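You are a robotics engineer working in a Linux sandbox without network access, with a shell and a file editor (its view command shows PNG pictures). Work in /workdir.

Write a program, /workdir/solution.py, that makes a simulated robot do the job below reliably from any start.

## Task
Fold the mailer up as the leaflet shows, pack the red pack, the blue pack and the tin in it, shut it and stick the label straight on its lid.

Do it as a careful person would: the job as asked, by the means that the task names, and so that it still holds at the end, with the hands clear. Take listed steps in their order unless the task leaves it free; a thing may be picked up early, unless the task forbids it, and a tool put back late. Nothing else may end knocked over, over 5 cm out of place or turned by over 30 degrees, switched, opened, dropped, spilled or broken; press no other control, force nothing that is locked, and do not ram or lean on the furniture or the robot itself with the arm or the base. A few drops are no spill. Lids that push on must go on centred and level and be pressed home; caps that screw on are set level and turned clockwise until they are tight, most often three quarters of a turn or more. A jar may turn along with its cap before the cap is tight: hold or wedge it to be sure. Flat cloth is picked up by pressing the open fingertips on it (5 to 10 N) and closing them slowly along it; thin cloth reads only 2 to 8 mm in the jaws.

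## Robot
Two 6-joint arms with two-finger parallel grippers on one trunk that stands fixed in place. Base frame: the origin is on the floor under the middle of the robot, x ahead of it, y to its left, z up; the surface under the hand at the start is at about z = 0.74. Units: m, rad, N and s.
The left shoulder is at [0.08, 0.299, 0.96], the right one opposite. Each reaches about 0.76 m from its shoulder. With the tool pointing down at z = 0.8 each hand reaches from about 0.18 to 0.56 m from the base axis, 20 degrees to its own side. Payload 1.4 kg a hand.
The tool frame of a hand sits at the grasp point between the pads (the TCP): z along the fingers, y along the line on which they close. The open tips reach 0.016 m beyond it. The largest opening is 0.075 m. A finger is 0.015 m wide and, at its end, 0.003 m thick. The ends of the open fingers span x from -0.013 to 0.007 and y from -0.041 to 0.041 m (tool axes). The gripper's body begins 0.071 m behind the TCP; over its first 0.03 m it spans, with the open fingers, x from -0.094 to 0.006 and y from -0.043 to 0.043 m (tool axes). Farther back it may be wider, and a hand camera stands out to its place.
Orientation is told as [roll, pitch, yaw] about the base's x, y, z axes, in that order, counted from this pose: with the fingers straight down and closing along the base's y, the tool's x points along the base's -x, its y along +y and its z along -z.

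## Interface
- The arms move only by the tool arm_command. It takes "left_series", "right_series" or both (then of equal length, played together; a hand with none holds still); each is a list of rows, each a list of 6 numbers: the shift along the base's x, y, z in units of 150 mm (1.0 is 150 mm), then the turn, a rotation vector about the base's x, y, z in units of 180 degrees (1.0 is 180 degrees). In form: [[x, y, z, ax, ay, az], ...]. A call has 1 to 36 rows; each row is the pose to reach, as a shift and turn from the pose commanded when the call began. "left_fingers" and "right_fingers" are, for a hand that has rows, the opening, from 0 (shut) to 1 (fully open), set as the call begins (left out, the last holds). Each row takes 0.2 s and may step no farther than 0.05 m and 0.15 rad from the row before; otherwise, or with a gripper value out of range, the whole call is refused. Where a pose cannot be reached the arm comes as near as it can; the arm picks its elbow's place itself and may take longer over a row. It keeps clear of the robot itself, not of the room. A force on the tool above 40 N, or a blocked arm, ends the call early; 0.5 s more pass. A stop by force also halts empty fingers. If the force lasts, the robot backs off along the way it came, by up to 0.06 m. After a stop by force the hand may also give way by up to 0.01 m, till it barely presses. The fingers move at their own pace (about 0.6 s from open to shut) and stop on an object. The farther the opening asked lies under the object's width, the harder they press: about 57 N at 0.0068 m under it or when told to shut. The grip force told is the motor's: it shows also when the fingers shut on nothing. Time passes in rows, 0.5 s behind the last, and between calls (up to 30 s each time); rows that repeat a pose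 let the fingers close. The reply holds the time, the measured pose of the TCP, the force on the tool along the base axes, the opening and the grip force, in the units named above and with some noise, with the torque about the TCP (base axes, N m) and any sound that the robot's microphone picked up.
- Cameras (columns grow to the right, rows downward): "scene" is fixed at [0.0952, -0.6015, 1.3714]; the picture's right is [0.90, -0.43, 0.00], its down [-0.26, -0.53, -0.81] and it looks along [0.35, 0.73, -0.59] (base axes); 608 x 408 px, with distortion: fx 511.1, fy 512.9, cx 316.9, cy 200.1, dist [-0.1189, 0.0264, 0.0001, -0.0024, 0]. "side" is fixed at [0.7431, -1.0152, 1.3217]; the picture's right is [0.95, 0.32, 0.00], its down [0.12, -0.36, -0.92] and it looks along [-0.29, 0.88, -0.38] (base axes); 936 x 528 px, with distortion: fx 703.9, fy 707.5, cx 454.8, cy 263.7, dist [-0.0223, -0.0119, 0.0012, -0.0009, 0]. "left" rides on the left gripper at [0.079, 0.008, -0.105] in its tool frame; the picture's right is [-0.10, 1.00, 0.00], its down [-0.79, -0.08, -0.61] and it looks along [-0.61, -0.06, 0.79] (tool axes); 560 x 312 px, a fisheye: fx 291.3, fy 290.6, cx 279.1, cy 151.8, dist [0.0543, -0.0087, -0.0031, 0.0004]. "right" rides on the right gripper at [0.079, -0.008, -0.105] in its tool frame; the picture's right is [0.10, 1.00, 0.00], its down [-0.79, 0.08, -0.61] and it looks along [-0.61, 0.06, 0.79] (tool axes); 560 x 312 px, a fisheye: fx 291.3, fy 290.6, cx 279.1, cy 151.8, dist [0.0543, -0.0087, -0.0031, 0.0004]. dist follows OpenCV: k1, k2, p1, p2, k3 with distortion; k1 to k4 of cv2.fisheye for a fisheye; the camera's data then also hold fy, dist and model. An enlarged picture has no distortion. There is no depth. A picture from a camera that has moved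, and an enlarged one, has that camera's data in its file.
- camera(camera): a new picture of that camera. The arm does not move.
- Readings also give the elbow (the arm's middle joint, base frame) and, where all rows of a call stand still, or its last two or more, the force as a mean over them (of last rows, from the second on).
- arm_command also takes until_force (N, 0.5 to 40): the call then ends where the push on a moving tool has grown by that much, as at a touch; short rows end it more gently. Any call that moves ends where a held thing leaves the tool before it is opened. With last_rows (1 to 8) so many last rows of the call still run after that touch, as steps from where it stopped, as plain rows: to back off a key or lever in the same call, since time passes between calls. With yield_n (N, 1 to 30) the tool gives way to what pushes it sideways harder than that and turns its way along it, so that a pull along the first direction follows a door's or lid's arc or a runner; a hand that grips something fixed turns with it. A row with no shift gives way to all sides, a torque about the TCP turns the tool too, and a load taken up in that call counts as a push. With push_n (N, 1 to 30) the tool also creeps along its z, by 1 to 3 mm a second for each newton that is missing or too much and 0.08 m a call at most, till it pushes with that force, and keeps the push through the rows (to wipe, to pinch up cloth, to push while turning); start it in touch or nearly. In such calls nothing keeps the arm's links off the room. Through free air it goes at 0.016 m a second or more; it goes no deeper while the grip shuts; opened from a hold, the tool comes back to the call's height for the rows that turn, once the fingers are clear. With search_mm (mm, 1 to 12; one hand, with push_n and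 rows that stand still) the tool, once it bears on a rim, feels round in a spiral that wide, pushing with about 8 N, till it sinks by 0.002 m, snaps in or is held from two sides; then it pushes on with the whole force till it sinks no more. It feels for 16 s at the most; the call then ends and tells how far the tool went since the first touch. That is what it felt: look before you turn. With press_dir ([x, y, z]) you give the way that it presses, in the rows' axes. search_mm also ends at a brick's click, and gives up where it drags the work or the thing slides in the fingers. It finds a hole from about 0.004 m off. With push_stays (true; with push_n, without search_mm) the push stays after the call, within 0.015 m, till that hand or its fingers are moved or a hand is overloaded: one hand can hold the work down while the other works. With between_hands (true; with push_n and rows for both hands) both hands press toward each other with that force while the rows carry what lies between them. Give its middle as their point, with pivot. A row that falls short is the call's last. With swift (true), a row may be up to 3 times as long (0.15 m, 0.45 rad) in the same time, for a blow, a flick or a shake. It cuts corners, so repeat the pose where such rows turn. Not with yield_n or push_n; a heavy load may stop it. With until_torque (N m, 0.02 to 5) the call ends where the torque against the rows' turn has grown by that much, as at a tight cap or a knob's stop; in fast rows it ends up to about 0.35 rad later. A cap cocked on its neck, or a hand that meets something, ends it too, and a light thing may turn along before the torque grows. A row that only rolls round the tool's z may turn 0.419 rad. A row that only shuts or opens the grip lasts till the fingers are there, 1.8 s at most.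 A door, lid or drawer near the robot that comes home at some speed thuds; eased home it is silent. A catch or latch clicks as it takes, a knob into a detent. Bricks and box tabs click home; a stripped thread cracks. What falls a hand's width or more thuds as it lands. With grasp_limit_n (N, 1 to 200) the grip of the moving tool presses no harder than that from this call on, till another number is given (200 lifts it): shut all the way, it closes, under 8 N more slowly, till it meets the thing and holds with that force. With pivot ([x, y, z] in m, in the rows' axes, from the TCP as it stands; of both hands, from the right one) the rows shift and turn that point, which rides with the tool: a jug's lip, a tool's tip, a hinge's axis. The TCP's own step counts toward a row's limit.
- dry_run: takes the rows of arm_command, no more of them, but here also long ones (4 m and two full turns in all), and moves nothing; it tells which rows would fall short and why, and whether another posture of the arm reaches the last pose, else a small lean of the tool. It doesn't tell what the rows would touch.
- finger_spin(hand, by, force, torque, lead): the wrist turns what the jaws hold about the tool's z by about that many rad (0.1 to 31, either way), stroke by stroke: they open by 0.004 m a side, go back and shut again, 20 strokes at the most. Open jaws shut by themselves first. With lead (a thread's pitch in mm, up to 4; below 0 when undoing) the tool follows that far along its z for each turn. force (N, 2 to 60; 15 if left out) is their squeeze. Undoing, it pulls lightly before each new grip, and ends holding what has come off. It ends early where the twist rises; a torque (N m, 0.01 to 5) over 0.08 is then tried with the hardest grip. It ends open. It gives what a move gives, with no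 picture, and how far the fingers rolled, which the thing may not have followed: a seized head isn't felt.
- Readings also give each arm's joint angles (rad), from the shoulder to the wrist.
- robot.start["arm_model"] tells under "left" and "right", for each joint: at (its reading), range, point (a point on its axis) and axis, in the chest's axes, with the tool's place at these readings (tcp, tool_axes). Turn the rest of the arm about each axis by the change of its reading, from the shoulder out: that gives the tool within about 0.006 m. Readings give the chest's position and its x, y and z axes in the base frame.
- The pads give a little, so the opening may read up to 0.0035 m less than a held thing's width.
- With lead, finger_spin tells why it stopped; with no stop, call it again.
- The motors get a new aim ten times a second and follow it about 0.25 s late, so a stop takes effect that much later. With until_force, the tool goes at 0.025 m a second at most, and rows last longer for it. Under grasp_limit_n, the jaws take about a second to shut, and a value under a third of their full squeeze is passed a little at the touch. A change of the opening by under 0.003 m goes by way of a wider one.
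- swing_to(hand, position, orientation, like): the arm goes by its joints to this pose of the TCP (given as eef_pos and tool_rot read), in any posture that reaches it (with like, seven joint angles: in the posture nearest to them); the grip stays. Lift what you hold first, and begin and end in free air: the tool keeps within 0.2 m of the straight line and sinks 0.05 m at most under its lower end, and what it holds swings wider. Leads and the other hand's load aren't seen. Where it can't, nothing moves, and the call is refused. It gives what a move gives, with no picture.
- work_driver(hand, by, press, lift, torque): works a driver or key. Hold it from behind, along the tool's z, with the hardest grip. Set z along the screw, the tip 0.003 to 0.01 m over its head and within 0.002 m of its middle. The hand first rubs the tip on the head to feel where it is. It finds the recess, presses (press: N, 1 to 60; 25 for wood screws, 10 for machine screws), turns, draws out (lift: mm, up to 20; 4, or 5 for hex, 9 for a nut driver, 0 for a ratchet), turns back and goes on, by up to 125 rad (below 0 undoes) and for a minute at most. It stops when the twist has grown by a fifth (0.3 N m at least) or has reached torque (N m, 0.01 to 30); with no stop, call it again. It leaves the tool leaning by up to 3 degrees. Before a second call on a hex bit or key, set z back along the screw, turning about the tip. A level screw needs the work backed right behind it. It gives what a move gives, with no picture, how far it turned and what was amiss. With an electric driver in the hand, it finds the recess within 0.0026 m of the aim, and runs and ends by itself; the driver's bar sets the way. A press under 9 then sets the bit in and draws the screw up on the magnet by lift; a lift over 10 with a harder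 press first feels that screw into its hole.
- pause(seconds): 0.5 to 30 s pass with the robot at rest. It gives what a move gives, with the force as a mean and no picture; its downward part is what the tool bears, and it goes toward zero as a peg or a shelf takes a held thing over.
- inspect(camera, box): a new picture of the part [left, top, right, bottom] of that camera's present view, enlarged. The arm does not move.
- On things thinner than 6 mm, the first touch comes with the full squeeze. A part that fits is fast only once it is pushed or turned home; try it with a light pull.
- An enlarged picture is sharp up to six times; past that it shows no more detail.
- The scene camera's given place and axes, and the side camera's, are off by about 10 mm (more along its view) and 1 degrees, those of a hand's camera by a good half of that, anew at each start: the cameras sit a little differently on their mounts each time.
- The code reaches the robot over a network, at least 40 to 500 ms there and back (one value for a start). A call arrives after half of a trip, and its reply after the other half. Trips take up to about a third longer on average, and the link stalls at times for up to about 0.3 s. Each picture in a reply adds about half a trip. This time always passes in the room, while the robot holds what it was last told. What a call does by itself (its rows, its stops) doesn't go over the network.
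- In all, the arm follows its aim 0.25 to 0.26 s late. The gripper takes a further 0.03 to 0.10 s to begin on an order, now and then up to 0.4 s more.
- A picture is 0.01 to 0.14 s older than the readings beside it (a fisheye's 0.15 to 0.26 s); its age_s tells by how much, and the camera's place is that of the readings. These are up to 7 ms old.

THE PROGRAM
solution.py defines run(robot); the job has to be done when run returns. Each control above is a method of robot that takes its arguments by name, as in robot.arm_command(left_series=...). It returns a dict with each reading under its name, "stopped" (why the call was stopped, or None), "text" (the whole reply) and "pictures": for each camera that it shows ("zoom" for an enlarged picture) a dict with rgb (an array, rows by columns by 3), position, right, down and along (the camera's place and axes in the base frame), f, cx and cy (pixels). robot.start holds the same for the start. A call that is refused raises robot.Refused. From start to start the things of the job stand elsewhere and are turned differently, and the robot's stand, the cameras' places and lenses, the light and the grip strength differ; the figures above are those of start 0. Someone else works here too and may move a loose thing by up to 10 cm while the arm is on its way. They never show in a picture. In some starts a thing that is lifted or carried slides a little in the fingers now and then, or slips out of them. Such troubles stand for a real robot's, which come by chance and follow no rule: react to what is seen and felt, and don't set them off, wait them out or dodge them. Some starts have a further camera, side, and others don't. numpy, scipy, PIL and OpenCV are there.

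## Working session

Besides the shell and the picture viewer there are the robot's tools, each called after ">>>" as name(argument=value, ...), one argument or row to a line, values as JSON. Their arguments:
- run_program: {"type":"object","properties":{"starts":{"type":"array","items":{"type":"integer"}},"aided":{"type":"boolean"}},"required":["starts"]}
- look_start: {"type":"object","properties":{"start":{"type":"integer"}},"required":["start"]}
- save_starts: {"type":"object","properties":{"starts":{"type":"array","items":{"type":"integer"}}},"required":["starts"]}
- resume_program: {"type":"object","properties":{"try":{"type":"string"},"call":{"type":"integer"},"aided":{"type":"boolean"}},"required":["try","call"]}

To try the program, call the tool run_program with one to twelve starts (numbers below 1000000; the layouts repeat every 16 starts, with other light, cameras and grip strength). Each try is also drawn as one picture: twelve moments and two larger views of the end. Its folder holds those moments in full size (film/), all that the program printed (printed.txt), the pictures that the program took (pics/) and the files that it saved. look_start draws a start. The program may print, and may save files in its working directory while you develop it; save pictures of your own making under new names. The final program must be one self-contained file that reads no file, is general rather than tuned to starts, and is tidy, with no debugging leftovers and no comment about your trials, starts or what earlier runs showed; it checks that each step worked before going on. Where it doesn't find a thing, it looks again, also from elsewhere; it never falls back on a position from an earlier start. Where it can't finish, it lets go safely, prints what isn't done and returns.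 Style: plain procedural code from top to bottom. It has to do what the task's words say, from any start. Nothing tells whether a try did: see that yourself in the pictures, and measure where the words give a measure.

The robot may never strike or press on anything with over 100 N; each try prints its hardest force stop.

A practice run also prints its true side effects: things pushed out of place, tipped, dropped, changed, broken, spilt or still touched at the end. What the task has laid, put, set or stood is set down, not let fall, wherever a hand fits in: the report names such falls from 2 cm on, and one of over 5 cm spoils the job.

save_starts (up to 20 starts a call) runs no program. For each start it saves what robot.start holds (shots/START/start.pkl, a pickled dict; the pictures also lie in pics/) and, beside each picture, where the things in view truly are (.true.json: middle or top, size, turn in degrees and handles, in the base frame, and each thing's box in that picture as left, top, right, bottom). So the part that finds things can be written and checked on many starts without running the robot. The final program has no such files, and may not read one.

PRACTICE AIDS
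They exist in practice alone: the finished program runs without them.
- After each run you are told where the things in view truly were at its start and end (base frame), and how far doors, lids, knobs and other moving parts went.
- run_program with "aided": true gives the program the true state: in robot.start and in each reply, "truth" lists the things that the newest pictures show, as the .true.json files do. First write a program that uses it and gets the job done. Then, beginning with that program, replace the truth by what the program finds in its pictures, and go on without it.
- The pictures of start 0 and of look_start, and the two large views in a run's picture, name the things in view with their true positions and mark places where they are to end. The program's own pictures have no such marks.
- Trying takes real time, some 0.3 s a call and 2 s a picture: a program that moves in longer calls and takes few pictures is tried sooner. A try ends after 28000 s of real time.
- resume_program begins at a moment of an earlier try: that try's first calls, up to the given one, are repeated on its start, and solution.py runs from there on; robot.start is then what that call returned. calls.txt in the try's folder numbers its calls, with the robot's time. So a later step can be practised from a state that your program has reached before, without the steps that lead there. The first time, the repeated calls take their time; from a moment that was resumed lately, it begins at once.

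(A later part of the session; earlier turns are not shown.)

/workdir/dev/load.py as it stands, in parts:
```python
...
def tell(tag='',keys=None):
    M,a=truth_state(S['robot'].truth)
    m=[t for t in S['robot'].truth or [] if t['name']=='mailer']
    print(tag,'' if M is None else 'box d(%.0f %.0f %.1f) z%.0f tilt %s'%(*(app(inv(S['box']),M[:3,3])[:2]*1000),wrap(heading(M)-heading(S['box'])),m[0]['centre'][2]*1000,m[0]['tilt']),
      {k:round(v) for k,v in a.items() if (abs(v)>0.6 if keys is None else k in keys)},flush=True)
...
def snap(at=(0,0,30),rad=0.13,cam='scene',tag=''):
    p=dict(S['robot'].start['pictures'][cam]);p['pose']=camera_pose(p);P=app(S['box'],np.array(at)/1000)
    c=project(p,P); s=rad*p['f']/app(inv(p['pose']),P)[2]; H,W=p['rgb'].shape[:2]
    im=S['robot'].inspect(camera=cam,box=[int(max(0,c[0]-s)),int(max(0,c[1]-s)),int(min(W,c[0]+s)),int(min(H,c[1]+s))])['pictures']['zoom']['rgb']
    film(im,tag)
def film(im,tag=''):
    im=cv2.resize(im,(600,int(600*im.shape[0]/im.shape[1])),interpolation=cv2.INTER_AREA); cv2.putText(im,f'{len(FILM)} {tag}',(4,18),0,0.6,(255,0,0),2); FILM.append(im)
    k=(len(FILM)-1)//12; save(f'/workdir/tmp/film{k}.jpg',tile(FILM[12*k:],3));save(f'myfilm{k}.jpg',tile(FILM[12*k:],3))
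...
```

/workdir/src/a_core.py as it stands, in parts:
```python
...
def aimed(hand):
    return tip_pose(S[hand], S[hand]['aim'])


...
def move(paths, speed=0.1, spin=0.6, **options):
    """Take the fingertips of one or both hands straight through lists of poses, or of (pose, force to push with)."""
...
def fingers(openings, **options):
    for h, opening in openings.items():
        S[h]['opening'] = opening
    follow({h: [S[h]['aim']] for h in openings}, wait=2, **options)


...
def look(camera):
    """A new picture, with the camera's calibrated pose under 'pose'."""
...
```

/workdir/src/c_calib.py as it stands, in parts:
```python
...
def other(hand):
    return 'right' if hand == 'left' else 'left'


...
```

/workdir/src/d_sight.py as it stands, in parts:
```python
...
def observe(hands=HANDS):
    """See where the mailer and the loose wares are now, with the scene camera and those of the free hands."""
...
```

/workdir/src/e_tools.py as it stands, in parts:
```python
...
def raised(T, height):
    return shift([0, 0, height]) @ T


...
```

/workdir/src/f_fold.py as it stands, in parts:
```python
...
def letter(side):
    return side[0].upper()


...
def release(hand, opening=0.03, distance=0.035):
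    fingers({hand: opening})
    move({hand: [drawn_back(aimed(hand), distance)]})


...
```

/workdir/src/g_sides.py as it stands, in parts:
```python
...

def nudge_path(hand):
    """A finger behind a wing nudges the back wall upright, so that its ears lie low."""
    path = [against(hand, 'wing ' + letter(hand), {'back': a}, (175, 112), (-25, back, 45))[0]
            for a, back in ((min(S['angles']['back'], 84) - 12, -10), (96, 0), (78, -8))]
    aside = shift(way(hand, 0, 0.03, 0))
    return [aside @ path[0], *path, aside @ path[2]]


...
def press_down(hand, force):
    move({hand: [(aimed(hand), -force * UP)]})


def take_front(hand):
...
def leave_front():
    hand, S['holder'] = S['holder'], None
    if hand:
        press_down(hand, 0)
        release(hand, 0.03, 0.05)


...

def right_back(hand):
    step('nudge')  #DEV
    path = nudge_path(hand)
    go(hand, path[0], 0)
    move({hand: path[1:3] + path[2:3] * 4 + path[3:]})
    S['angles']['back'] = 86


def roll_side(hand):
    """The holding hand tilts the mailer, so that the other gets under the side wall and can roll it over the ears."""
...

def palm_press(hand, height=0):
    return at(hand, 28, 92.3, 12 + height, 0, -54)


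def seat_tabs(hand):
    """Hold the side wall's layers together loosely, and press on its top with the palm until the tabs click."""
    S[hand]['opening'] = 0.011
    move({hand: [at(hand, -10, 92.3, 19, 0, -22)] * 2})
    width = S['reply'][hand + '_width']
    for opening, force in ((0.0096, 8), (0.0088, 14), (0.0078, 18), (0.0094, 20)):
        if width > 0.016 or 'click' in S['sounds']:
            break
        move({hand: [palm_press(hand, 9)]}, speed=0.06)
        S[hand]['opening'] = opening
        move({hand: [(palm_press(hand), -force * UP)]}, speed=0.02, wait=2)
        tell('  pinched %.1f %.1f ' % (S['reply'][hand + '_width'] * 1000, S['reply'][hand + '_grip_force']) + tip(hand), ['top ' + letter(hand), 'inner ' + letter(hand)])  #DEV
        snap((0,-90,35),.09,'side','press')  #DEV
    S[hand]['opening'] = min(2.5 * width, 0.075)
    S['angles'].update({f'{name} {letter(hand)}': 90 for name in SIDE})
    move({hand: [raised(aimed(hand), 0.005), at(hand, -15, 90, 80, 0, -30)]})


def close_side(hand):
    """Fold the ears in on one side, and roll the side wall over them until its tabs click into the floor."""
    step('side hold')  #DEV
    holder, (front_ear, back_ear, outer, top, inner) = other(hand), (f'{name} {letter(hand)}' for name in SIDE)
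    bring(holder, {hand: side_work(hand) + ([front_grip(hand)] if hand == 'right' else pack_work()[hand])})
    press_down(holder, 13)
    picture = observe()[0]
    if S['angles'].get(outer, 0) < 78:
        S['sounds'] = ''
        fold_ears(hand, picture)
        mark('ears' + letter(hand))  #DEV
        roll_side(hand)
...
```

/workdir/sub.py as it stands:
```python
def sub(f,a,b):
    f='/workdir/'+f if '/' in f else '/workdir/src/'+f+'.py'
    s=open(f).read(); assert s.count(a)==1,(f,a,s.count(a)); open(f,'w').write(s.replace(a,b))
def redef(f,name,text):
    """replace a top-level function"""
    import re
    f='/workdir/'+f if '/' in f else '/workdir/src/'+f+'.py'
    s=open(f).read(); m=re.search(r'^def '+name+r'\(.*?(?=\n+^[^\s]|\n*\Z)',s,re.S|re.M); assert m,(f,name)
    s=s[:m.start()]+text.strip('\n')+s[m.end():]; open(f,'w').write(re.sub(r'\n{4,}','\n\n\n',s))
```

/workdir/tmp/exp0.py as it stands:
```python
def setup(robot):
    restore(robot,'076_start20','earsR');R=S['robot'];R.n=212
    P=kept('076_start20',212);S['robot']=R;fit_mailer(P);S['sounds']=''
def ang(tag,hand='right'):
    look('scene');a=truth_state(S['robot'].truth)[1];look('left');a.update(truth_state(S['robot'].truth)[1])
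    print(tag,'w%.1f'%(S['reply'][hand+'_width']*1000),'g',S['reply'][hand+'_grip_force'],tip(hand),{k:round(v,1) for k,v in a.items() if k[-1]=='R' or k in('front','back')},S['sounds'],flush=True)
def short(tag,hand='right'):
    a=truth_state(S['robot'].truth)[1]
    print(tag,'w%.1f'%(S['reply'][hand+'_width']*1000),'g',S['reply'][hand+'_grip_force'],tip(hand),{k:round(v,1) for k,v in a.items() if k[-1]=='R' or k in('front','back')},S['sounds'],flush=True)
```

>>> resume_program(
  try="076_start20",
  call=212,
  aided=true,
)

```text
start 20: the program ran to its end; ended at 522 s after 40 calls; force stops 0; side effects: mailer front is still touched; mailer right inner is still touched; picture: runs/079_start20/film.png
truly, at the start (base frame, m): mailer middle [0.403, 0.15, 0.741], turned -118.0 degrees; red pack middle [0.367, 0.456, 0.751], turned -153.0 degrees; mailer inside top [0.406, 0.148, 0.743], turned -118.0 degrees; blue pack middle [0.494, 0.415, 0.751], turned 163.0 degrees; tin middle [0.589, 0.315, 0.75], turned 180.0 degrees; label middle [0.586, -0.268, 0.815], turned -81.0 degrees; mailer right front ear middle [0.273, 0.086, 0.741], turned to -0.0 degrees (shut 90.0, open 0.0); mailer right wall top middle [0.328, 0.011, 0.741], turned to 0.0 degrees (shut 90.0, open 0.0); mailer right inner wall middle [0.313, -0.017, 0.741], turned to 0.0 degrees (shut 90.0, open 0.0); mailer left front ear middle [0.384, 0.293, 0.741], turned to -0.0 degrees (shut 90.0, open 0.0); mailer right outer wall middle [0.344, 0.04, 0.741], turned to -0.0 degrees (shut 90.0, open 0.0); mailer front wall middle [0.328, 0.19, 0.741], turned to 0.0 degrees (shut 90.0, open 0.0); mailer left outer wall middle [0.462, 0.26, 0.741], turned to -0.0 degrees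 (shut 90.0, open 0.0); mailer right back ear middle [0.422, 0.007, 0.741], turned to 0.0 degrees (shut 90.0, open 0.0); mailer left wall top middle [0.477, 0.288, 0.741], turned to 0.0 degrees (shut 90.0, open 0.0); mailer left inner wall middle [0.492, 0.316, 0.741], turned to 0.0 degrees (shut 90.0, open 0.0)
truly, at the end (base frame, m): mailer middle [0.383, 0.1, 0.742], turned -76.0 degrees; red pack middle [0.367, 0.456, 0.751], turned -153.0 degrees; mailer inside top [0.387, 0.101, 0.743], turned -76.0 degrees; blue pack middle [0.494, 0.415, 0.751], turned 163.0 degrees; tin middle [0.589, 0.315, 0.75], turned 180.0 degrees; label middle [0.586, -0.268, 0.815], turned -81.0 degrees; mailer right inner wall middle [0.407, 0.001, 0.803], turned to 69.5 degrees (shut 90.0, open 0.0); mailer front wall middle [0.328, 0.086, 0.77], turned to 88.2 degrees (shut 90.0, open 0.0); mailer right front ear middle [0.374, 0.002, 0.77], turned to 89.4 degrees (shut 90.0, open 0.0); mailer right wall top middle [0.414, -0.026, 0.792], turned to 41.3 degrees (shut 90.0, open 0.0); mailer left front ear middle [0.299, 0.2, 0.769], turned to -2.3 degrees (shut 90.0, open 0.0); mailer right outer wall middle [0.41, -0.01, 0.765], turned to 54.4 degrees (shut 90.0, open 0.0); mailer right back ear middle [0.441, 0.015, 0.772], turned to 81.2 degrees (shut 90.0, open 0.0); mailer left outer wall middle [0.354, 0.221, 0.742], turned to 0.7 degrees (shut 90.0, open 0.0); mailer right lid wing middle [0.472, 0.012, 0.855], turned to 4.9 degrees (shut 90.0, open 0.0); mailer left wall top middle [0.346, 0.252, 0.742], turned to 1.2 degrees (shut 90.0, open 0.0)
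truly, parts that move: mailer right front ear turns from 90 (shut) to 0 (open) degrees: -0 at the start, -0 to 90.7 on the way, 89.4 at the end; mailer right wall top turns from 90 (shut) to 0 (open) degrees: 0 at the start, 0 to 77.5 on the way, 41.3 at the end; mailer right inner wall turns from 90 (shut) to 0 (open) degrees: 0 at the start, 0 to 118.7 on the way, 69.5 at the end; mailer left front ear turns from 90 (shut) to 0 (open) degrees: -0 at the start, -2.4 to -0 on the way, -2.3 at the end; mailer right outer wall turns from 90 (shut) to 0 (open) degrees: -0 at the start, -0.4 to 90.4 on the way, 54.4 at the end; mailer front wall turns from 90 (shut) to 0 (open) degrees: 0 at the start, 0 to 89.7 on the way, 88.2 at the end; mailer left outer wall turns from 90 (shut) to 0 (open) degrees: -0 at the start, -0 to 2.6 on the way, 0.7 at the end; mailer right back ear turns from 90 (shut) to 0 (open) degrees: 0 at the start, 0 to 98.9 on the way, 81.2 at the end
                                                                                                                                                                                                                                                                                                                                                                                                                                                                                                                                                                                                                                                                                                                                                                                                                                                                                                                                                                                                                                                                                                                                                                                                                                                                                                                                                                                                                                                                      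                                                                                                                                                                                                                                                                                                                                                                                                                                                                                                                                                                                                                                                                                                                                                                                                                                                                                                                                                                                                                                                                                                                            .
```

```bash
cd /workdir && ./show | tail -9
```

```text
 roll r at [-11.5 -83 18.7] aim [-10 -86 19.] F [-3 -1 0.] box d(-15 11 0.3) {back: 80, outer R: 89, top R: 60, inner R: 96}
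 [call 238] {stopped: stopped in row 5 (right hand): the held thing left the tool; the commanded pose is now the measured one}
 pinched 10.6 5.3 r at [20.5 -91.1 16 ] aim [28 -92 12.] F [-10 -6 22.] box d(-8 12 2.5) {top R: 65, inner R: 115}
 [call 243] {stopped: stopped in row 6 (right hand): the held thing left the tool; the commanded pose is now the measured one}
 pinched 10.1 2.8 r at [23.6 -89.1 16.6] aim [28 -92 12.] F [-10 -4 27.] box d(-4 12 2.5) {top R: 67, inner R: 113}
 pinched 9.1 6.3 r at [21.6 -89.9 12.8] aim [28 -92 12.] F [-6 -1 29.] box d(-5 11 2.2) {top R: 67, inner R: 113}
 pinched 9.1 7.2 r at [21.2 -90.7 11.9] aim [28 -92 12.] F [-6 -2 33.] box d(-5 11 2.5) {top R: 68, inner R: 112}
end w32.2 g 0.0 r at [-18.9 -92.5 74.1] aim [-15 -90 80.] F [-0 -0 -2.] {front: 88.2, front ear R: 89.4, back ear R: 81.3, outer R: 54.4, top R: 41.3, inner R: 69.5, wing R: 4.9, back: (81.8)} 
07:43
```

View /workdir/runs/079_start20/myfilm0.jpg

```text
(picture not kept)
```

```bash
cd /workdir && cat > tmp/e2.py <<'E'
from sub import *
sub('g_sides','''def palm_press(hand, height=0):
    return at(hand, 28, 92.3, 12 + height, 0, -54)


''','')
redef('g_sides','seat_tabs','''def seat_tabs(hand):
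    """Squeeze the side wall's layers together just so that the fingers can stroke them down, until the tabs click.

    The ear of a back wall that leans outward props the side wall up, so the other hand may have to right it."""
    opening = 0.0082
    for stroke in range(8):
        S[hand]['opening'] = opening
        move({hand: [at(hand, -10, 92.3, 27 if stroke else 22, 0, -22)] * 3})
        width = S['reply'][hand + '_width']
        if not 0.0075 < width < 0.016:
            break
        if stroke in (2, 5) and not S['locked']:
            S['angles'].update({f'{name} {letter(hand)}': 90 for name in SIDE})
            leave_front()
            right_back(other(hand), 103)
            take_front(other(hand))
        move({hand: [(at(hand, -10, 92.3, 14, 0, -22), -15 * UP)]}, speed=0.03, wait=1)
        tell('  pinched %.1f %.1f ' % (S['reply'][hand + '_width'] * 1000, S['reply'][hand + '_grip_force']) + tip(hand), ['top ' + letter(hand), 'inner ' + letter(hand), 'back', 'front'])  #DEV
        left_over = lag(hand)[2] + 0.009
        opening += 0.0004 if left_over > 0.01 else -0.0003
        if left_over > 0.002:
            move({hand: [raised(aimed(hand), left_over - 0.01)]})
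        S[hand]['opening'] = 0.014
        move({hand: [aimed(hand), at(hand, -10, 91, 28, 0, -22)]}, speed=0.05)
        if 'click' in S['sounds']:
            break
    S['angles'].update({f'{name} {letter(hand)}': 90 for name in SIDE})
    release(hand, min(2.5 * width + 0.007, 0.075), 0.06)
''')
sub('g_sides','def nudge_path(hand):','def nudge_path(hand, angle=96):')
sub('g_sides','(96, 0), (78, -8))]','(angle, 0), (78, -8))]')
sub('g_sides','def right_back(hand):','def right_back(hand, angle=96):')
sub('g_sides','''    path = nudge_path(hand)
''','''    path = nudge_path(hand, angle)
''')
E
PYTHONPATH=. python3 tmp/e2.py
```

```text
(no output)
```

>>> resume_program(
  try="076_start20",
  call=212,
  aided=true,
)

```text
start 20: the program ran to its end; ended at 595 s after 76 calls; force stops 0; side effects: mailer front is still touched; picture: runs/080_start20/film.png
truly, at the start (base frame, m): mailer middle [0.403, 0.15, 0.741], turned -118.0 degrees; red pack middle [0.367, 0.456, 0.751], turned -153.0 degrees; mailer inside top [0.406, 0.148, 0.743], turned -118.0 degrees; blue pack middle [0.494, 0.415, 0.751], turned 163.0 degrees; tin middle [0.589, 0.315, 0.75], turned 180.0 degrees; label middle [0.586, -0.268, 0.815], turned -81.0 degrees; mailer right front ear middle [0.273, 0.086, 0.741], turned to -0.0 degrees (shut 90.0, open 0.0); mailer right wall top middle [0.328, 0.011, 0.741], turned to 0.0 degrees (shut 90.0, open 0.0); mailer right inner wall middle [0.313, -0.017, 0.741], turned to 0.0 degrees (shut 90.0, open 0.0); mailer left front ear middle [0.384, 0.293, 0.741], turned to -0.0 degrees (shut 90.0, open 0.0); mailer right outer wall middle [0.344, 0.04, 0.741], turned to -0.0 degrees (shut 90.0, open 0.0); mailer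 front wall middle [0.328, 0.19, 0.741], turned to 0.0 degrees (shut 90.0, open 0.0); mailer left outer wall middle [0.462, 0.26, 0.741], turned to -0.0 degrees (shut 90.0, open 0.0); mailer right back ear middle [0.422, 0.007, 0.741], turned to 0.0 degrees (shut 90.0, open 0.0); mailer left wall top middle [0.477, 0.288, 0.741], turned to 0.0 degrees (shut 90.0, open 0.0); mailer left inner wall middle [0.492, 0.316, 0.741], turned to 0.0 degrees (shut 90.0, open 0.0)
truly, at the end (base frame, m): mailer middle [0.378, 0.09, 0.744], turned -77.0 degrees; red pack middle [0.367, 0.456, 0.751], turned -153.0 degrees; mailer inside top [0.382, 0.091, 0.745], turned -77.0 degrees; blue pack middle [0.494, 0.415, 0.751], turned 163.0 degrees; tin middle [0.589, 0.315, 0.75], turned 180.0 degrees; label middle [0.586, -0.268, 0.815], turned -81.0 degrees; mailer front wall middle [0.323, 0.078, 0.775], turned to 88.5 degrees (shut 90.0, open 0.0); mailer left front ear middle [0.297, 0.192, 0.773], turned to -2.2 degrees (shut 90.0, open 0.0); mailer right inner wall middle [0.403, -0.011, 0.805], turned to 69.1 degrees (shut 90.0, open 0.0); mailer right front ear middle [0.368, -0.007, 0.774], turned to 89.5 degrees (shut 90.0, open 0.0); mailer right wall top middle [0.409, -0.038, 0.794], turned to 41.7 degrees (shut 90.0, open 0.0); mailer right outer wall middle [0.404, -0.021, 0.768], turned to 51.5 degrees (shut 90.0, open 0.0); mailer left outer wall middle [0.351, 0.212, 0.744], turned to 0.6 degrees (shut 90.0, open 0.0); mailer right lid wing middle [0.469, 0.003, 0.856], turned to 2.2 degrees (shut 90.0, open 0.0); mailer right back ear middle [0.435, 0.004, 0.774], turned to 80.6 degrees (shut 90.0, open 0.0); mailer left wall top middle [0.344, 0.244, 0.744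], turned to 1.0 degrees (shut 90.0, open 0.0)
truly, parts that move: mailer right front ear turns from 90 (shut) to 0 (open) degrees: -0 at the start, -0 to 90.7 on the way, 89.5 at the end; mailer right wall top turns from 90 (shut) to 0 (open) degrees: 0 at the start, 0 to 79.5 on the way, 41.7 at the end; mailer right inner wall turns from 90 (shut) to 0 (open) degrees: 0 at the start, 0 to 118.6 on the way, 69.1 at the end; mailer left front ear turns from 90 (shut) to 0 (open) degrees: -0 at the start, -2.4 to -0 on the way, -2.2 at the end; mailer right outer wall turns from 90 (shut) to 0 (open) degrees: -0 at the start, -0.6 to 90.4 on the way, 51.5 at the end; mailer front wall turns from 90 (shut) to 0 (open) degrees: 0 at the start, 0 to 91.5 on the way, 88.5 at the end; mailer left outer wall turns from 90 (shut) to 0 (open) degrees: -0 at the start, -0 to 2.6 on the way, 0.6 at the end; mailer right back ear turns from 90 (shut) to 0 (open) degrees: 0 at the start, 0 to 99.9 on the way, 80.6 at the end
                                                                                                                                                                                                                                                                                                                                                                                                                                                                                                                                                                                                                                                                                                                                                                                                                                                                                                                                                                                                                                                                                                                                                                                                                                                                                                                                                                                                                       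                                                                                                                                                                                                                                                                                                                                                                                                                                                                                                                                                                                                                                                                                                                                                                                                                                                                                                                                                                                                                                                                                                                                                                           .
```

```bash
cd /workdir && ./show | tail -n +13
```

```text
 roll r at [-11.7 -83.1 17.9] aim [-10 -86 19.] F [-1 -1 0.] box d(-14 10 0.7) {back: 80, outer R: 89, top R: 60, inner R: 95}
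 pinched 8.4 46.2 r at [-9.9 -90.2 18.2] aim [-10 -92 14.] F [-1 -0 22.] box d(-14 10 0.9) {front: 89, back: 81, top R: 61, inner R: 119}
 [call 242] {stopped: stopped in row 5 (right hand): the held thing left the tool; the commanded pose is now the measured one}
 pinched 9.4 5.3 r at [-18.1 -92.9 4.6] aim [-10 -92 14.] F [0 2 10.] box d(-16 8 0.0) {front: 89, back: 82, top R: 66, inner R: 114}
 pinch take 2.2
 pinched 9.4 5.2 r at [-13.9 -96.4 4.8] aim [-10 -92 14.] F [1 1 8.] box d(-14 4 0.0) {front: 91, back: 85, top R: 75, inner R: 105}
 pinched 8.6 32.8 r at [-7.2 -94.8 36.8] aim [-10 -92 14.] F [-2 -0 24.] box d(-13 4 0.3) {front: 91, back: 84, top R: 70, inner R: 110}
 pinched 9.4 6.7 r at [-10.2 -96.7 10.3] aim [-10 -92 14.] F [1 1 8.] box d(-12 4 0.2) {front: 91, back: 84, top R: 73, inner R: 107}
 pinch take 2.2
 pinched 8.4 45.3 r at [-11.9 -92.4 27 ] aim [-10 -92 14.] F [-1 -0 20.] box d(-14 8 0.9) z743 tilt 1 {front: 91, top R: 63, inner R: 117, back: 84}
 pinched 9.4 6.3 r at [-13.9 -94.3 7.9] aim [-10 -92 14.] F [1 1 7.] box d(-12 6 0.3) z743 tilt 1 {front: 90, back: 84, top R: 73, inner R: 107}
 pinched 8.4 44.0 r at [-11.1 -93.7 29.7] aim [-10 -92 14.] F [0 1 21.] box d(-15 6 0.7) z743 tilt 1 {front: 91, top R: 65, inner R: 115, back: 83}
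end w28.3 g 0.0 r at [-31 -92.3 95.7] aim [-32 -91 84.] F [2 1 -1.] {front: 88.5, front ear R: 89.5, back ear R: 80.6, outer R: 51.5, top R: 41.7, inner R: 69.1, wing R: 2.2, back: (80.5)} 
07:48
```

```bash
cd /workdir && cat > tmp/exp.py <<'E'
exec(open('/workdir/tmp/exp0.py').read())
def experiment(robot):
    setup(robot);hand='right'
    roll_side(hand)
    S[hand]['opening']=.0088
    move({hand:[at(hand,-10,92.3,24,0,-22)]*9});short('pinch')
    S['angles'].update({f'{name} R': 90 for name in SIDE})
    for lim in(7.5,7.5,5,5,7.5,12,12):
        S[hand]['opening']=.015
        move({hand:[aimed(hand),at(hand,-10,92,36,0,-22)]},speed=.05)
        fingers({hand:0},grasp_limit_n=lim);print(lim,S['reply']['time'],S['reply']['right_width'],S['reply']['right_grip_force'])
    leave_front();right_back('left',103);take_front('left');press_down('left',10);short('righted')
    S[hand]['opening']=.012
    move({hand:[at(hand,-10,92.3,30,0,-22),at(hand,38,92.3,28,0,-52)]},speed=.06,grasp_limit_n=200);short('over')
    move({hand:[(at(hand,38,92.3,12,0,-52),-6*UP)]},speed=.03,wait=1);short('press');snap((0,-90,35),.09,'side','press')
    fingers({hand:.008});short('shut')
    move({hand:[(at(hand,38,92.3,12,0,-52),-14*UP)]},speed=.03,wait=1);short('press');film(look('left')['rgb']);film(look('right')['rgb'])
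E
```

```text
(no output)
```

>>> resume_program(
  try="076_start20",
  call=212,
  aided=true,
)

```text
start 20: the program ran to its end; ended at 521 s after 40 calls; force stops 0; side effects: mailer front is still touched; mailer right side is still touched; mailer right inner is still touched; mailer right roll is still touched; picture: runs/081_start20/film.png
truly, at the start (base frame, m): mailer middle [0.403, 0.15, 0.741], turned -118.0 degrees; red pack middle [0.367, 0.456, 0.751], turned -153.0 degrees; mailer inside top [0.406, 0.148, 0.743], turned -118.0 degrees; blue pack middle [0.494, 0.415, 0.751], turned 163.0 degrees; tin middle [0.589, 0.315, 0.75], turned 180.0 degrees; label middle [0.586, -0.268, 0.815], turned -81.0 degrees; mailer right front ear middle [0.273, 0.086, 0.741], turned to -0.0 degrees (shut 90.0, open 0.0); mailer right wall top middle [0.328, 0.011, 0.741], turned to 0.0 degrees (shut 90.0, open 0.0); mailer right inner wall middle [0.313, -0.017, 0.741], turned to 0.0 degrees (shut 90.0, open 0.0); mailer left front ear middle [0.384, 0.293, 0.741], turned to -0.0 degrees (shut 90.0, open 0.0); mailer right outer wall middle [0.344, 0.04, 0.741], turned to -0.0 degrees (shut 90.0, open 0.0); mailer front wall middle [0.328, 0.19, 0.741], turned to 0.0 degrees (shut 90.0, open 0.0); mailer left outer wall middle [0.462, 0.26, 0.741], turned to -0.0 degrees (shut 90.0, open 0.0); mailer right back ear middle [0.422, 0.007, 0.741], turned to 0.0 degrees (shut 90.0, open 0.0); mailer left wall top middle [0.477, 0.288, 0.741], turned to 0.0 degrees (shut 90.0, open 0.0); mailer left inner wall middle [0.492, 0.316, 0.741], turned to 0.0 degrees (shut 90.0, open 0.0)
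truly, at the end (base frame, m): mailer middle [0.382, 0.107, 0.742], turned -75.0 degrees; red pack middle [0.367, 0.456, 0.751], turned -153.0 degrees; mailer inside top [0.386, 0.108, 0.743], turned -75.0 degrees; blue pack middle [0.494, 0.415, 0.751], turned 163.0 degrees; tin middle [0.589, 0.315, 0.75], turned 180.0 degrees; label middle [0.586, -0.268, 0.815], turned -81.0 degrees; mailer right back ear middle [0.439, 0.027, 0.772], turned to 90.0 degrees (shut 90.0, open 0.0); mailer right outer wall middle [0.407, 0.014, 0.771], turned to 90.4 degrees (shut 90.0, open 0.0); mailer right inner wall middle [0.405, 0.021, 0.773], turned to 109.3 degrees (shut 90.0, open 0.0); mailer right wall top middle [0.406, 0.018, 0.801], turned to 68.9 degrees (shut 90.0, open 0.0); mailer right front ear middle [0.375, 0.009, 0.769], turned to 90.7 degrees (shut 90.0, open 0.0); mailer front wall middle [0.327, 0.092, 0.77], turned to 89.5 degrees (shut 90.0, open 0.0); mailer left front ear middle [0.295, 0.205, 0.769], turned to -2.3 degrees (shut 90.0, open 0.0); mailer left outer wall middle [0.349, 0.227, 0.742], turned to 0.5 degrees (shut 90.0, open 0.0); mailer right lid wing middle [0.469, 0.021, 0.855], turned to 2.1 degrees (shut 90.0, open 0.0); mailer back wall middle [0.439, 0.122, 0.771], turned to 84.0 degrees (shut 90.0, open 0.0)
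truly, parts that move: mailer right front ear turns from 90 (shut) to 0 (open) degrees: -0 at the start, -0 to 91.1 on the way, 90.7 at the end; mailer right wall top turns from 90 (shut) to 0 (open) degrees: 0 at the start, 0 to 76.7 on the way, 68.9 at the end; mailer right inner wall turns from 90 (shut) to 0 (open) degrees: 0 at the start, 0 to 115 on the way, 109.3 at the end; mailer left front ear turns from 90 (shut) to 0 (open) degrees: -0 at the start, -2.4 to -0 on the way, -2.3 at the end; mailer right outer wall turns from 90 (shut) to 0 (open) degrees: -0 at the start, -0.7 to 90.5 on the way, 90.4 at the end; mailer front wall turns from 90 (shut) to 0 (open) degrees: 0 at the start, 0 to 90.9 on the way, 89.5 at the end; mailer left outer wall turns from 90 (shut) to 0 (open) degrees: -0 at the start, -0 to 2.5 on the way, 0.5 at the end; mailer right back ear turns from 90 (shut) to 0 (open) degrees: 0 at the start, 0 to 98.4 on the way, 90 at the end
                                                                                                                                                                                                                                                                                                                                                                                                                                                                                                                                                                                                                                                                                                                                                                                                                                                                                                                                                                                                                                                                                                                                                                                                                                                                                                                                                                                                                                                                         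                                                                                                                                                                                                                                                                                                                                                                                                                                                                                                                                                                                                                                                                                                                                                                                                                                                                                                                                                                                                                                                                                                                         .
```

```bash
cd /workdir && ./show | tail -n +6 | sed 's/front ear R: [0-9.]*, //; s/back ear R: [0-9.]*, //'
```

```text
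pinch w9.1 g 8.6 r at [-8.2 -93.8 24.3] aim [-10 -92 24.] F [1 0 -0.] {front: 89.3, back: 82.5, outer R: 90.0, top R: 68.6, inner R: 111.3, wing R: 5.0} 
7.5 470.4 0.0086 27.3
7.5 473.3 0.0086 30.4
5 476.5 0.0089 20.7
5 480.1 0.0094 6.8
7.5 483.8 0.0086 29.3
12 486.9 0.0086 32.4
12 489.9 0.0086 29.3
 pinch take 2.2
righted w8.6 g 28.8 r at [-6.6 -94 37.9] aim [-10 -92 36.] F [1 1 0.] {front: 90.8, back: 84.4, outer R: 90.2, top R: 64.8, inner R: 115.0, wing R: 1.9} 
over w11.8 g 1.5 r at [29.8 -91.2 21.3] aim [38 -92 28.] F [-1 0 1.] {front: 89.4, back: 84.0, outer R: 89.9, top R: 65.0, inner R: 111.8, wing R: 2.1} 
press w11.8 g 1.2 r at [32.8 -93 17.2] aim [38 -92 12.] F [-7 -2 15.] {front: 89.3, back: 84.0, outer R: 90.0, top R: 69.9, inner R: 107.5, wing R: 2.1} 
shut w10.3 g 13.5 r at [33.5 -93.3 17.7] aim [38 -92 12.] F [-5 -3 16.] {front: 89.3, back: 84.0, outer R: 90.5, top R: 68.8, inner R: 109.2, wing R: 2.1} 
press w10.1 g 12.5 r at [34.9 -91.6 19 ] aim [38 -92 12.] F [-5 -2 28.] {front: 89.4, back: 84.0, outer R: 90.4, top R: 68.9, inner R: 109.2, wing R: 2.1} 
07:51
```

```bash
cd /workdir && cat > tmp/exp.py <<'E'
exec(open('/workdir/tmp/exp0.py').read())
def experiment(robot):
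    setup(robot);hand='right'
    roll_side(hand)
    S[hand]['opening']=.0088
    move({hand:[at(hand,-10,92.3,24,0,-22)]*9});short('pinch')
    S['angles'].update({f'{name} R': 90 for name in SIDE})
    release(hand,.03,.06);observe();roll_side(hand)
    for out in(14,14,20,20):
        S[hand]['opening']=.026
        move({hand:[at(hand,-10,89,26,0,-22,out)]},speed=.05);short('lean')
        fingers({hand:0});short('shut')
        move({hand:[(at(hand,-10,92.3,25,0,-22,-3),-4*UP)]},speed=.03,spin=.3,wait=1);short('upright')
        if 'click' in S['sounds']: break
E
```

```text
(no output)
```

>>> resume_program(
  try="076_start20",
  call=212,
  aided=true,
)

```text
start 20: the program ran to its end; ended at 518 s after 35 calls; force stops 0; side effects: mailer front is still touched; mailer right side is still touched; mailer right inner is still touched; picture: runs/082_start20/film.png
truly, at the start (base frame, m): mailer middle [0.403, 0.15, 0.741], turned -118.0 degrees; red pack middle [0.367, 0.456, 0.751], turned -153.0 degrees; mailer inside top [0.406, 0.148, 0.743], turned -118.0 degrees; blue pack middle [0.494, 0.415, 0.751], turned 163.0 degrees; tin middle [0.589, 0.315, 0.75], turned 180.0 degrees; label middle [0.586, -0.268, 0.815], turned -81.0 degrees; mailer right front ear middle [0.273, 0.086, 0.741], turned to -0.0 degrees (shut 90.0, open 0.0); mailer right wall top middle [0.328, 0.011, 0.741], turned to 0.0 degrees (shut 90.0, open 0.0); mailer right inner wall middle [0.313, -0.017, 0.741], turned to 0.0 degrees (shut 90.0, open 0.0); mailer left front ear middle [0.384, 0.293, 0.741], turned to -0.0 degrees (shut 90.0, open 0.0); mailer right outer wall middle [0.344, 0.04, 0.741], turned to -0.0 degrees (shut 90.0,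 open 0.0); mailer front wall middle [0.328, 0.19, 0.741], turned to 0.0 degrees (shut 90.0, open 0.0); mailer left outer wall middle [0.462, 0.26, 0.741], turned to -0.0 degrees (shut 90.0, open 0.0); mailer right back ear middle [0.422, 0.007, 0.741], turned to 0.0 degrees (shut 90.0, open 0.0); mailer left wall top middle [0.477, 0.288, 0.741], turned to 0.0 degrees (shut 90.0, open 0.0); mailer left inner wall middle [0.492, 0.316, 0.741], turned to 0.0 degrees (shut 90.0, open 0.0)
truly, at the end (base frame, m): mailer middle [0.379, 0.092, 0.742], turned -77.0 degrees; red pack middle [0.367, 0.456, 0.751], turned -153.0 degrees; mailer inside top [0.383, 0.093, 0.743], turned -77.0 degrees; blue pack middle [0.494, 0.415, 0.751], turned 163.0 degrees; tin middle [0.589, 0.315, 0.75], turned 180.0 degrees; label middle [0.586, -0.268, 0.815], turned -81.0 degrees; mailer right front ear middle [0.368, -0.006, 0.77], turned to 89.9 degrees (shut 90.0, open 0.0); mailer right inner wall middle [0.399, 0.005, 0.773], turned to 107.7 degrees (shut 90.0, open 0.0); mailer right outer wall middle [0.4, -0.001, 0.771], turned to 90.4 degrees (shut 90.0, open 0.0); mailer right wall top middle [0.399, 0.002, 0.801], turned to 72.5 degrees (shut 90.0, open 0.0); mailer right back ear middle [0.434, 0.009, 0.772], turned to 90.0 degrees (shut 90.0, open 0.0); mailer front wall middle [0.323, 0.079, 0.77], turned to 88.7 degrees (shut 90.0, open 0.0); mailer left front ear middle [0.296, 0.193, 0.769], turned to -2.3 degrees (shut 90.0, open 0.0); mailer left outer wall middle [0.351, 0.214, 0.742], turned to 0.8 degrees (shut 90.0, open 0.0); mailer right lid wing middle [0.464, 0.003, 0.855], turned to 4.9 degrees (shut 90.0, open 0.0); mailer back wall middle [0.438, 0.105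, 0.77], turned to 82.8 degrees (shut 90.0, open 0.0)
truly, parts that move: mailer right front ear turns from 90 (shut) to 0 (open) degrees: -0 at the start, -0 to 90.7 on the way, 89.9 at the end; mailer right wall top turns from 90 (shut) to 0 (open) degrees: 0 at the start, 0 to 76.8 on the way, 72.5 at the end; mailer right inner wall turns from 90 (shut) to 0 (open) degrees: 0 at the start, 0 to 116.8 on the way, 107.7 at the end; mailer left front ear turns from 90 (shut) to 0 (open) degrees: -0 at the start, -2.4 to -0 on the way, -2.3 at the end; mailer right outer wall turns from 90 (shut) to 0 (open) degrees: -0 at the start, -0.4 to 90.4 on the way, 90.4 at the end; mailer front wall turns from 90 (shut) to 0 (open) degrees: 0 at the start, 0 to 89.8 on the way, 88.7 at the end; mailer left outer wall turns from 90 (shut) to 0 (open) degrees: -0 at the start, -0 to 2.5 on the way, 0.8 at the end; mailer right back ear turns from 90 (shut) to 0 (open) degrees: 0 at the start, 0 to 99.9 on the way, 90 at the end
                                                                                                                                                                                                                                                                                                                                                                                                                                                                                                                                                                                                                                                                                                                                                                                                                                                                                                                                                                                                                                                                                                                                                                                                                                                                                                                                                                                                                 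                                                                                                                                                                                                                                                                                                                                                                                                                                                                                                                                                                                                                                                                                                                                                                                                                                                                                                                                                                                                                                                                                                                                                                                 .
```

```bash
cd /workdir && ./show | tail -n +12 | sed 's/front ear R: [0-9.]*, //; s/back ear R: [0-9.]*, //'
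```

```text
 roll r at [-11.2 -82.7 18.6] aim [-10 -86 19.] F [-2 -0 -0.] box d(-14 10 0.5) {back: 80, outer R: 89, top R: 59, inner R: 96}
lean w26.4 g 0.6 r at [-10.8 -84 25.8] aim [-10 -89 26.] F [2 3 -0.] {front: 89.5, back: 79.8, outer R: 88.8, top R: 57.1, inner R: 98.4, wing R: 5.0} 
shut w14.9 g 53.0 r at [-11.3 -89.4 24.7] aim [-10 -89 26.] F [1 5 3.] {front: 89.8, back: 80.4, outer R: 89.5, top R: 60.1, inner R: 111.6, wing R: 5.0} 
upright w8.4 g 41.4 r at [-12.7 -93.4 22.9] aim [-10 -92 25.] F [-2 -3 4.] {front: 89.1, back: 81.5, outer R: 90.4, top R: 62.9, inner R: 116.8, wing R: 5.0} 
lean w25.9 g 0.3 r at [-13.8 -88.3 22.1] aim [-10 -89 26.] F [1 2 -1.] {front: 89.0, back: 81.8, outer R: 88.7, top R: 58.5, inner R: 100.8, wing R: 5.0} 
shut w14.4 g 53.0 r at [-13.7 -92.6 22.2] aim [-10 -89 26.] F [1 6 1.] {front: 89.3, back: 81.9, outer R: 89.5, top R: 64.5, inner R: 109.0, wing R: 5.0} 
upright w8.6 g 53.1 r at [-15.8 -96.7 20.6] aim [-10 -92 25.] F [-3 -5 4.] {front: 88.7, back: 82.3, outer R: 90.4, top R: 68.6, inner R: 111.4, wing R: 5.0} 
lean w25.9 g 1.0 r at [-15.9 -89.9 20.2] aim [-10 -89 26.] F [1 1 -1.] {front: 88.7, back: 82.4, outer R: 88.6, top R: 59.5, inner R: 99.5, wing R: 5.0} 
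shut w19.0 g 53.3 r at [-15.9 -93.2 20.3] aim [-10 -89 26.] F [1 6 2.] {front: 88.8, back: 82.4, outer R: 89.1, top R: 63.2, inner R: 105.1, wing R: 5.0} 
upright w8.6 g 53.1 r at [-17.1 -97.6 18.4] aim [-10 -92 25.] F [-1 -5 3.] {front: 88.7, back: 82.7, outer R: 90.4, top R: 71.2, inner R: 108.9, wing R: 4.9} 
lean w25.9 g 1.4 r at [-15 -91.1 20.5] aim [-10 -89 26.] F [2 2 -2.] {front: 88.7, back: 82.7, outer R: 88.5, top R: 60.6, inner R: 98.3, wing R: 4.9} 
shut w19.0 g 46.5 r at [-14.8 -94.2 20.9] aim [-10 -89 26.] F [0 5 2.] {front: 88.8, back: 82.7, outer R: 89.1, top R: 64.0, inner R: 104.1, wing R: 4.9} 
upright w8.6 g 53.0 r at [-16.2 -98.1 18.9] aim [-10 -92 25.] F [-3 -5 4.] {front: 88.7, back: 82.8, outer R: 90.4, top R: 72.5, inner R: 107.7, wing R: 4.9} 
07:54
```

```bash
cd /workdir && cat > tmp/exp.py <<'E'
exec(open('/workdir/tmp/exp0.py').read())
def experiment(robot):
    setup(robot);hand='right'
    roll_side(hand)
    S[hand]['opening']=.0088
    move({hand:[at(hand,-10,92.3,24,0,-22)]*9});short('pinch')
    S['angles'].update({f'{name} R': 90 for name in SIDE})
    release(hand,.03,.06);observe();roll_side(hand);S['angles'].update({f'{name} R': 90 for name in SIDE})
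    S[hand]['opening']=.02
    move({hand:[at(hand,-10,89,22,0,-22)]})
    leave_front();right_back('left',103);short('nudged');take_front('left');press_down('left',13)
    for out in(20,26,20):
        S[hand]['opening']=.03
        move({hand:[at(hand,-10,87,24,0,-22,out)]},speed=.05);short('lean')
        fingers({hand:0});short('shut')
        move({hand:[(at(hand,-10,92.3,23,0,-22,-3),-4*UP)]},speed=.03,spin=.4,wait=1);short('upright')
        if 'click' in S['sounds']: break
E
```

```text
(no output)
```

>>> resume_program(
  try="076_start20",
  call=212,
  aided=true,
)

```text
start 20: the program ran to its end; ended at 520 s after 35 calls; force stops 0; side effects: mailer right side is still touched; mailer right inner is still touched; picture: runs/083_start20/film.png
truly, at the start (base frame, m): mailer middle [0.403, 0.15, 0.741], turned -118.0 degrees; red pack middle [0.367, 0.456, 0.751], turned -153.0 degrees; mailer inside top [0.406, 0.148, 0.743], turned -118.0 degrees; blue pack middle [0.494, 0.415, 0.751], turned 163.0 degrees; tin middle [0.589, 0.315, 0.75], turned 180.0 degrees; label middle [0.586, -0.268, 0.815], turned -81.0 degrees; mailer right front ear middle [0.273, 0.086, 0.741], turned to -0.0 degrees (shut 90.0, open 0.0); mailer right wall top middle [0.328, 0.011, 0.741], turned to 0.0 degrees (shut 90.0, open 0.0); mailer right inner wall middle [0.313, -0.017, 0.741], turned to 0.0 degrees (shut 90.0, open 0.0); mailer left front ear middle [0.384, 0.293, 0.741], turned to -0.0 degrees (shut 90.0, open 0.0); mailer right outer wall middle [0.344, 0.04, 0.741], turned to -0.0 degrees (shut 90.0, open 0.0); mailer front wall middle [0.328, 0.19, 0.741], turned to 0.0 degrees (shut 90.0, open 0.0); mailer left outer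 wall middle [0.462, 0.26, 0.741], turned to -0.0 degrees (shut 90.0, open 0.0); mailer right back ear middle [0.422, 0.007, 0.741], turned to 0.0 degrees (shut 90.0, open 0.0); mailer left wall top middle [0.477, 0.288, 0.741], turned to 0.0 degrees (shut 90.0, open 0.0); mailer left inner wall middle [0.492, 0.316, 0.741], turned to 0.0 degrees (shut 90.0, open 0.0)
truly, at the end (base frame, m): mailer middle [0.362, 0.092, 0.742], turned -69.0 degrees; red pack middle [0.367, 0.456, 0.751], turned -153.0 degrees; mailer inside top [0.366, 0.094, 0.743], turned -69.0 degrees; blue pack middle [0.494, 0.415, 0.751], turned 163.0 degrees; tin middle [0.589, 0.315, 0.75], turned 180.0 degrees; label middle [0.586, -0.268, 0.815], turned -81.0 degrees; mailer right inner wall middle [0.392, 0.014, 0.775], turned to 105.4 degrees (shut 90.0, open 0.0); mailer right outer wall middle [0.396, 0.003, 0.771], turned to 89.3 degrees (shut 90.0, open 0.0); mailer right front ear middle [0.361, -0.007, 0.773], turned to 89.4 degrees (shut 90.0, open 0.0); mailer right wall top middle [0.395, 0.005, 0.801], turned to 61.8 degrees (shut 90.0, open 0.0); mailer right back ear middle [0.429, 0.019, 0.773], turned to 89.4 degrees (shut 90.0, open 0.0); mailer front wall middle [0.305, 0.071, 0.77], turned to 81.3 degrees (shut 90.0, open 0.0); mailer left front ear middle [0.263, 0.18, 0.769], turned to -2.3 degrees (shut 90.0, open 0.0); mailer left outer wall middle [0.318, 0.209, 0.742], turned to 0.1 degrees (shut 90.0, open 0.0); mailer back wall middle [0.419, 0.114, 0.77], turned to 81.2 degrees (shut 90.0, open 0.0); mailer left wall top middle [0.307, 0.24, 0.742], turned to 1.1 degrees (shut 90.0, open 0.0)
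truly, parts that move: mailer right front ear turns from 90 (shut) to 0 (open) degrees: -0 at the start, -0 to 90.7 on the way, 89.4 at the end; mailer right wall top turns from 90 (shut) to 0 (open) degrees: 0 at the start, 0 to 79.2 on the way, 61.8 at the end; mailer right inner wall turns from 90 (shut) to 0 (open) degrees: 0 at the start, 0 to 111.6 on the way, 105.4 at the end; mailer left front ear turns from 90 (shut) to 0 (open) degrees: -0 at the start, -2.4 to -0 on the way, -2.3 at the end; mailer right outer wall turns from 90 (shut) to 0 (open) degrees: -0 at the start, -0.1 to 90.4 on the way, 89.3 at the end; mailer front wall turns from 90 (shut) to 0 (open) degrees: 0 at the start, 0 to 89.6 on the way, 81.3 at the end; mailer left outer wall turns from 90 (shut) to 0 (open) degrees: -0 at the start, -0 to 2.5 on the way, 0.1 at the end; mailer right back ear turns from 90 (shut) to 0 (open) degrees: 0 at the start, 0 to 100 on the way, 89.4 at the end
                                                                                                                                                                                                                                                                                                                                                                                                                                                                                                                                                                                                                                                                                                                                                                                                                                                                                                                                                                                                                                                                                                                                                                                                                                                                                                                                                                                                                                                                      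                                                                                                                                                                                                                                                                                                                                                                                                                                                                                                                                                                                                                                                                                                                                                                                                                                                                                                                                                                                                                                                                                                                            .
```

```bash
cd /workdir && ./show | tail -n +12 | sed 's/front ear R: [0-9.]*, //; s/back ear R: [0-9.]*, //'
```

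```text
 roll r at [-11.7 -83.4 18.4] aim [-10 -86 19.] F [-3 -1 0.] box d(-14 10 0.6) {back: 80, outer R: 89, top R: 60, inner R: 95}
 [call 237] {stopped: stopped in row 2 (right hand): the held thing left the tool; the commanded pose is now the measured one}
nudged w20.4 g 0.9 r at [-12.9 -90 19.4] aim [-10 -89 22.] F [1 0 0.] {front: 81.6, back: 81.1, outer R: 89.3, top R: 61.7, inner R: 105.7, wing R: 4.9} 
 pinch take 0.0
Traceback (most recent call last):
 File "solution.py", line 9, in run
 try: experiment(robot)
 ~~~~~~~~~~^^^^^^^
 File "<string>", line 11, in experiment
 File "/workdir/src/g_sides.py", line 99, in take_front
 pinch(hand)
 ~~~~~^^^^^^
 File "/workdir/src/e_tools.py", line 223, in pinch
 raise Trouble(fthe {hand} hand missed the card)
<run_path>.Trouble: the left hand missed the card

07:56
```

```bash
cd /workdir && cat > tmp/e2.py <<'E'
from sub import *
redef('g_sides','seat_tabs','''def seat_tabs(hand):
    """Work the inner wall down until its tabs click: grip the side wall askew, right the hand, and let it slide down."""
    opening = 0.0076
    for _ in range(10):
        S[hand]['opening'] = 0.026
        move({hand: [at(hand, -10, 88, 27, 0, -22, 16)]}, speed=0.06)
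        S[hand]['opening'] = opening
        move({hand: [aimed(hand), at(hand, -10, 92.3, 25, 0, -22)]}, spin=0.45)
        width = S['reply'][hand + '_width']
        tell('  righted %.1f %.1f ' % (S['reply'][hand + '_width'] * 1000, S['reply'][hand + '_grip_force']), ['top ' + letter(hand), 'inner ' + letter(hand), 'back'])  #DEV
        if not 0.0078 < width < 0.018 or 'click' in S['sounds']:
            break
        move({hand: [(at(hand, -10, 92.3, 14, 0, -22), -16 * UP)]}, speed=0.03, wait=1)
        tell('  pinched %.1f %.1f ' % (S['reply'][hand + '_width'] * 1000, S['reply'][hand + '_grip_force']) + tip(hand), ['top ' + letter(hand), 'inner ' + letter(hand), 'back'])  #DEV
        height = lag(hand)[2]
        opening = min(opening + (0.0006 if height > 0.002 else -0.0004), 0.0077)
        move({hand: [raised(aimed(hand), height - 0.004)]})
        if 'click' in S['sounds']:
            break
    S['angles'].update({f'{name} {letter(hand)}': 90 for name in SIDE})
    release(hand, min(2.5 * width + 0.007, 0.075), 0.075)
''')
sub('g_sides','def nudge_path(hand, angle=96):','def nudge_path(hand):')
sub('g_sides','(angle, 0), (78, -8))]','(96, 0), (78, -8))]')
sub('g_sides','def right_back(hand, angle=96):','def right_back(hand):')
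sub('g_sides','''    path = nudge_path(hand, angle)
''','''    path = nudge_path(hand)
''')
E
PYTHONPATH=. python3 tmp/e2.py
cat > tmp/exp.py <<'E'
exec(open('/workdir/tmp/exp0.py').read())
def experiment(robot):
    setup(robot);hand='right'
    roll_side(hand);seat_tabs(hand);short('end')
E
```

```text
(no output)
```

>>> resume_program(
  try="076_start20",
  call=212,
  aided=true,
)

```text
start 20: the program ran to its end; ended at 480 s after 16 calls; force stops 0; side effects: mailer front is still touched; picture: runs/084_start20/film.png
truly, at the start (base frame, m): mailer middle [0.403, 0.15, 0.741], turned -118.0 degrees; red pack middle [0.367, 0.456, 0.751], turned -153.0 degrees; mailer inside top [0.406, 0.148, 0.743], turned -118.0 degrees; blue pack middle [0.494, 0.415, 0.751], turned 163.0 degrees; tin middle [0.589, 0.315, 0.75], turned 180.0 degrees; label middle [0.586, -0.268, 0.815], turned -81.0 degrees; mailer right front ear middle [0.273, 0.086, 0.741], turned to -0.0 degrees (shut 90.0, open 0.0); mailer right wall top middle [0.328, 0.011, 0.741], turned to 0.0 degrees (shut 90.0, open 0.0); mailer right inner wall middle [0.313, -0.017, 0.741], turned to 0.0 degrees (shut 90.0, open 0.0); mailer left front ear middle [0.384, 0.293, 0.741], turned to -0.0 degrees (shut 90.0, open 0.0); mailer right outer wall middle [0.344, 0.04, 0.741], turned to -0.0 degrees (shut 90.0, open 0.0); mailer front wall middle [0.328, 0.19, 0.741], turned to 0.0 degrees (shut 90.0, open 0.0); mailer left outer wall middle [0.462, 0.26, 0.741], turned to -0.0 degrees (shut 90.0, open 0.0); mailer right back ear middle [0.422, 0.007, 0.741], turned to 0.0 degrees (shut 90.0, open 0.0); mailer left wall top middle [0.477, 0.288, 0.741], turned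 to 0.0 degrees (shut 90.0, open 0.0); mailer left inner wall middle [0.492, 0.316, 0.741], turned to 0.0 degrees (shut 90.0, open 0.0)
truly, at the end (base frame, m): mailer middle [0.376, 0.101, 0.742], turned -77.0 degrees; red pack middle [0.367, 0.456, 0.751], turned -153.0 degrees; mailer inside top [0.38, 0.102, 0.744], turned -77.0 degrees; blue pack middle [0.494, 0.415, 0.751], turned 163.0 degrees; tin middle [0.589, 0.315, 0.75], turned 180.0 degrees; label middle [0.586, -0.268, 0.815], turned -81.0 degrees; mailer front wall middle [0.321, 0.088, 0.77], turned to 89.7 degrees (shut 90.0, open 0.0); mailer right wall top middle [0.397, 0.011, 0.801], turned to 79.6 degrees (shut 90.0, open 0.0); mailer left front ear middle [0.294, 0.202, 0.769], turned to -2.3 degrees (shut 90.0, open 0.0); mailer right front ear middle [0.366, 0.004, 0.77], turned to 89.5 degrees (shut 90.0, open 0.0); mailer right inner wall middle [0.396, 0.014, 0.773], turned to 99.6 degrees (shut 90.0, open 0.0); mailer right outer wall middle [0.398, 0.007, 0.771], turned to 89.6 degrees (shut 90.0, open 0.0); mailer left outer wall middle [0.348, 0.223, 0.742], turned to 0.9 degrees (shut 90.0, open 0.0); mailer right lid wing middle [0.46, 0.012, 0.856], turned to 3.4 degrees (shut 90.0, open 0.0); mailer right back ear middle [0.431, 0.019, 0.773], turned to 89.5 degrees (shut 90.0, open 0.0); mailer left wall top middle [0.341, 0.254, 0.743], turned to 1.3 degrees (shut 90.0, open 0.0)
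truly, parts that move: mailer right front ear turns from 90 (shut) to 0 (open) degrees: -0 at the start, -0 to 90.7 on the way, 89.5 at the end; mailer right wall top turns from 90 (shut) to 0 (open) degrees: 0 at the start, 0 to 80.6 on the way, 79.6 at the end; mailer right inner wall turns from 90 (shut) to 0 (open) degrees: 0 at the start, 0 to 110.4 on the way, 99.6 at the end; mailer left front ear turns from 90 (shut) to 0 (open) degrees: -0 at the start, -2.4 to -0 on the way, -2.3 at the end; mailer right outer wall turns from 90 (shut) to 0 (open) degrees: -0 at the start, -0.5 to 90.4 on the way, 89.6 at the end; mailer front wall turns from 90 (shut) to 0 (open) degrees: 0 at the start, 0 to 89.7 on the way, 89.7 at the end; mailer left outer wall turns from 90 (shut) to 0 (open) degrees: -0 at the start, -0 to 2.5 on the way, 0.9 at the end; mailer right back ear turns from 90 (shut) to 0 (open) degrees: 0 at the start, 0 to 100 on the way, 89.5 at the end
                                                                                                                                                                                                                                                                                                                                                                                                                                                                                                                                                                                                                                                                                                                                                                                                                                                                                                                                                                                                                                                                                                                                                                                                                                                                                                                                                                                                                                                                       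                                                                                                                                                                                                                                                                                                                                                                                                                                                                                                                                                                                                                                                                                                                                                                                                                                                                                                                                                                                                                                                                                                                           .
```

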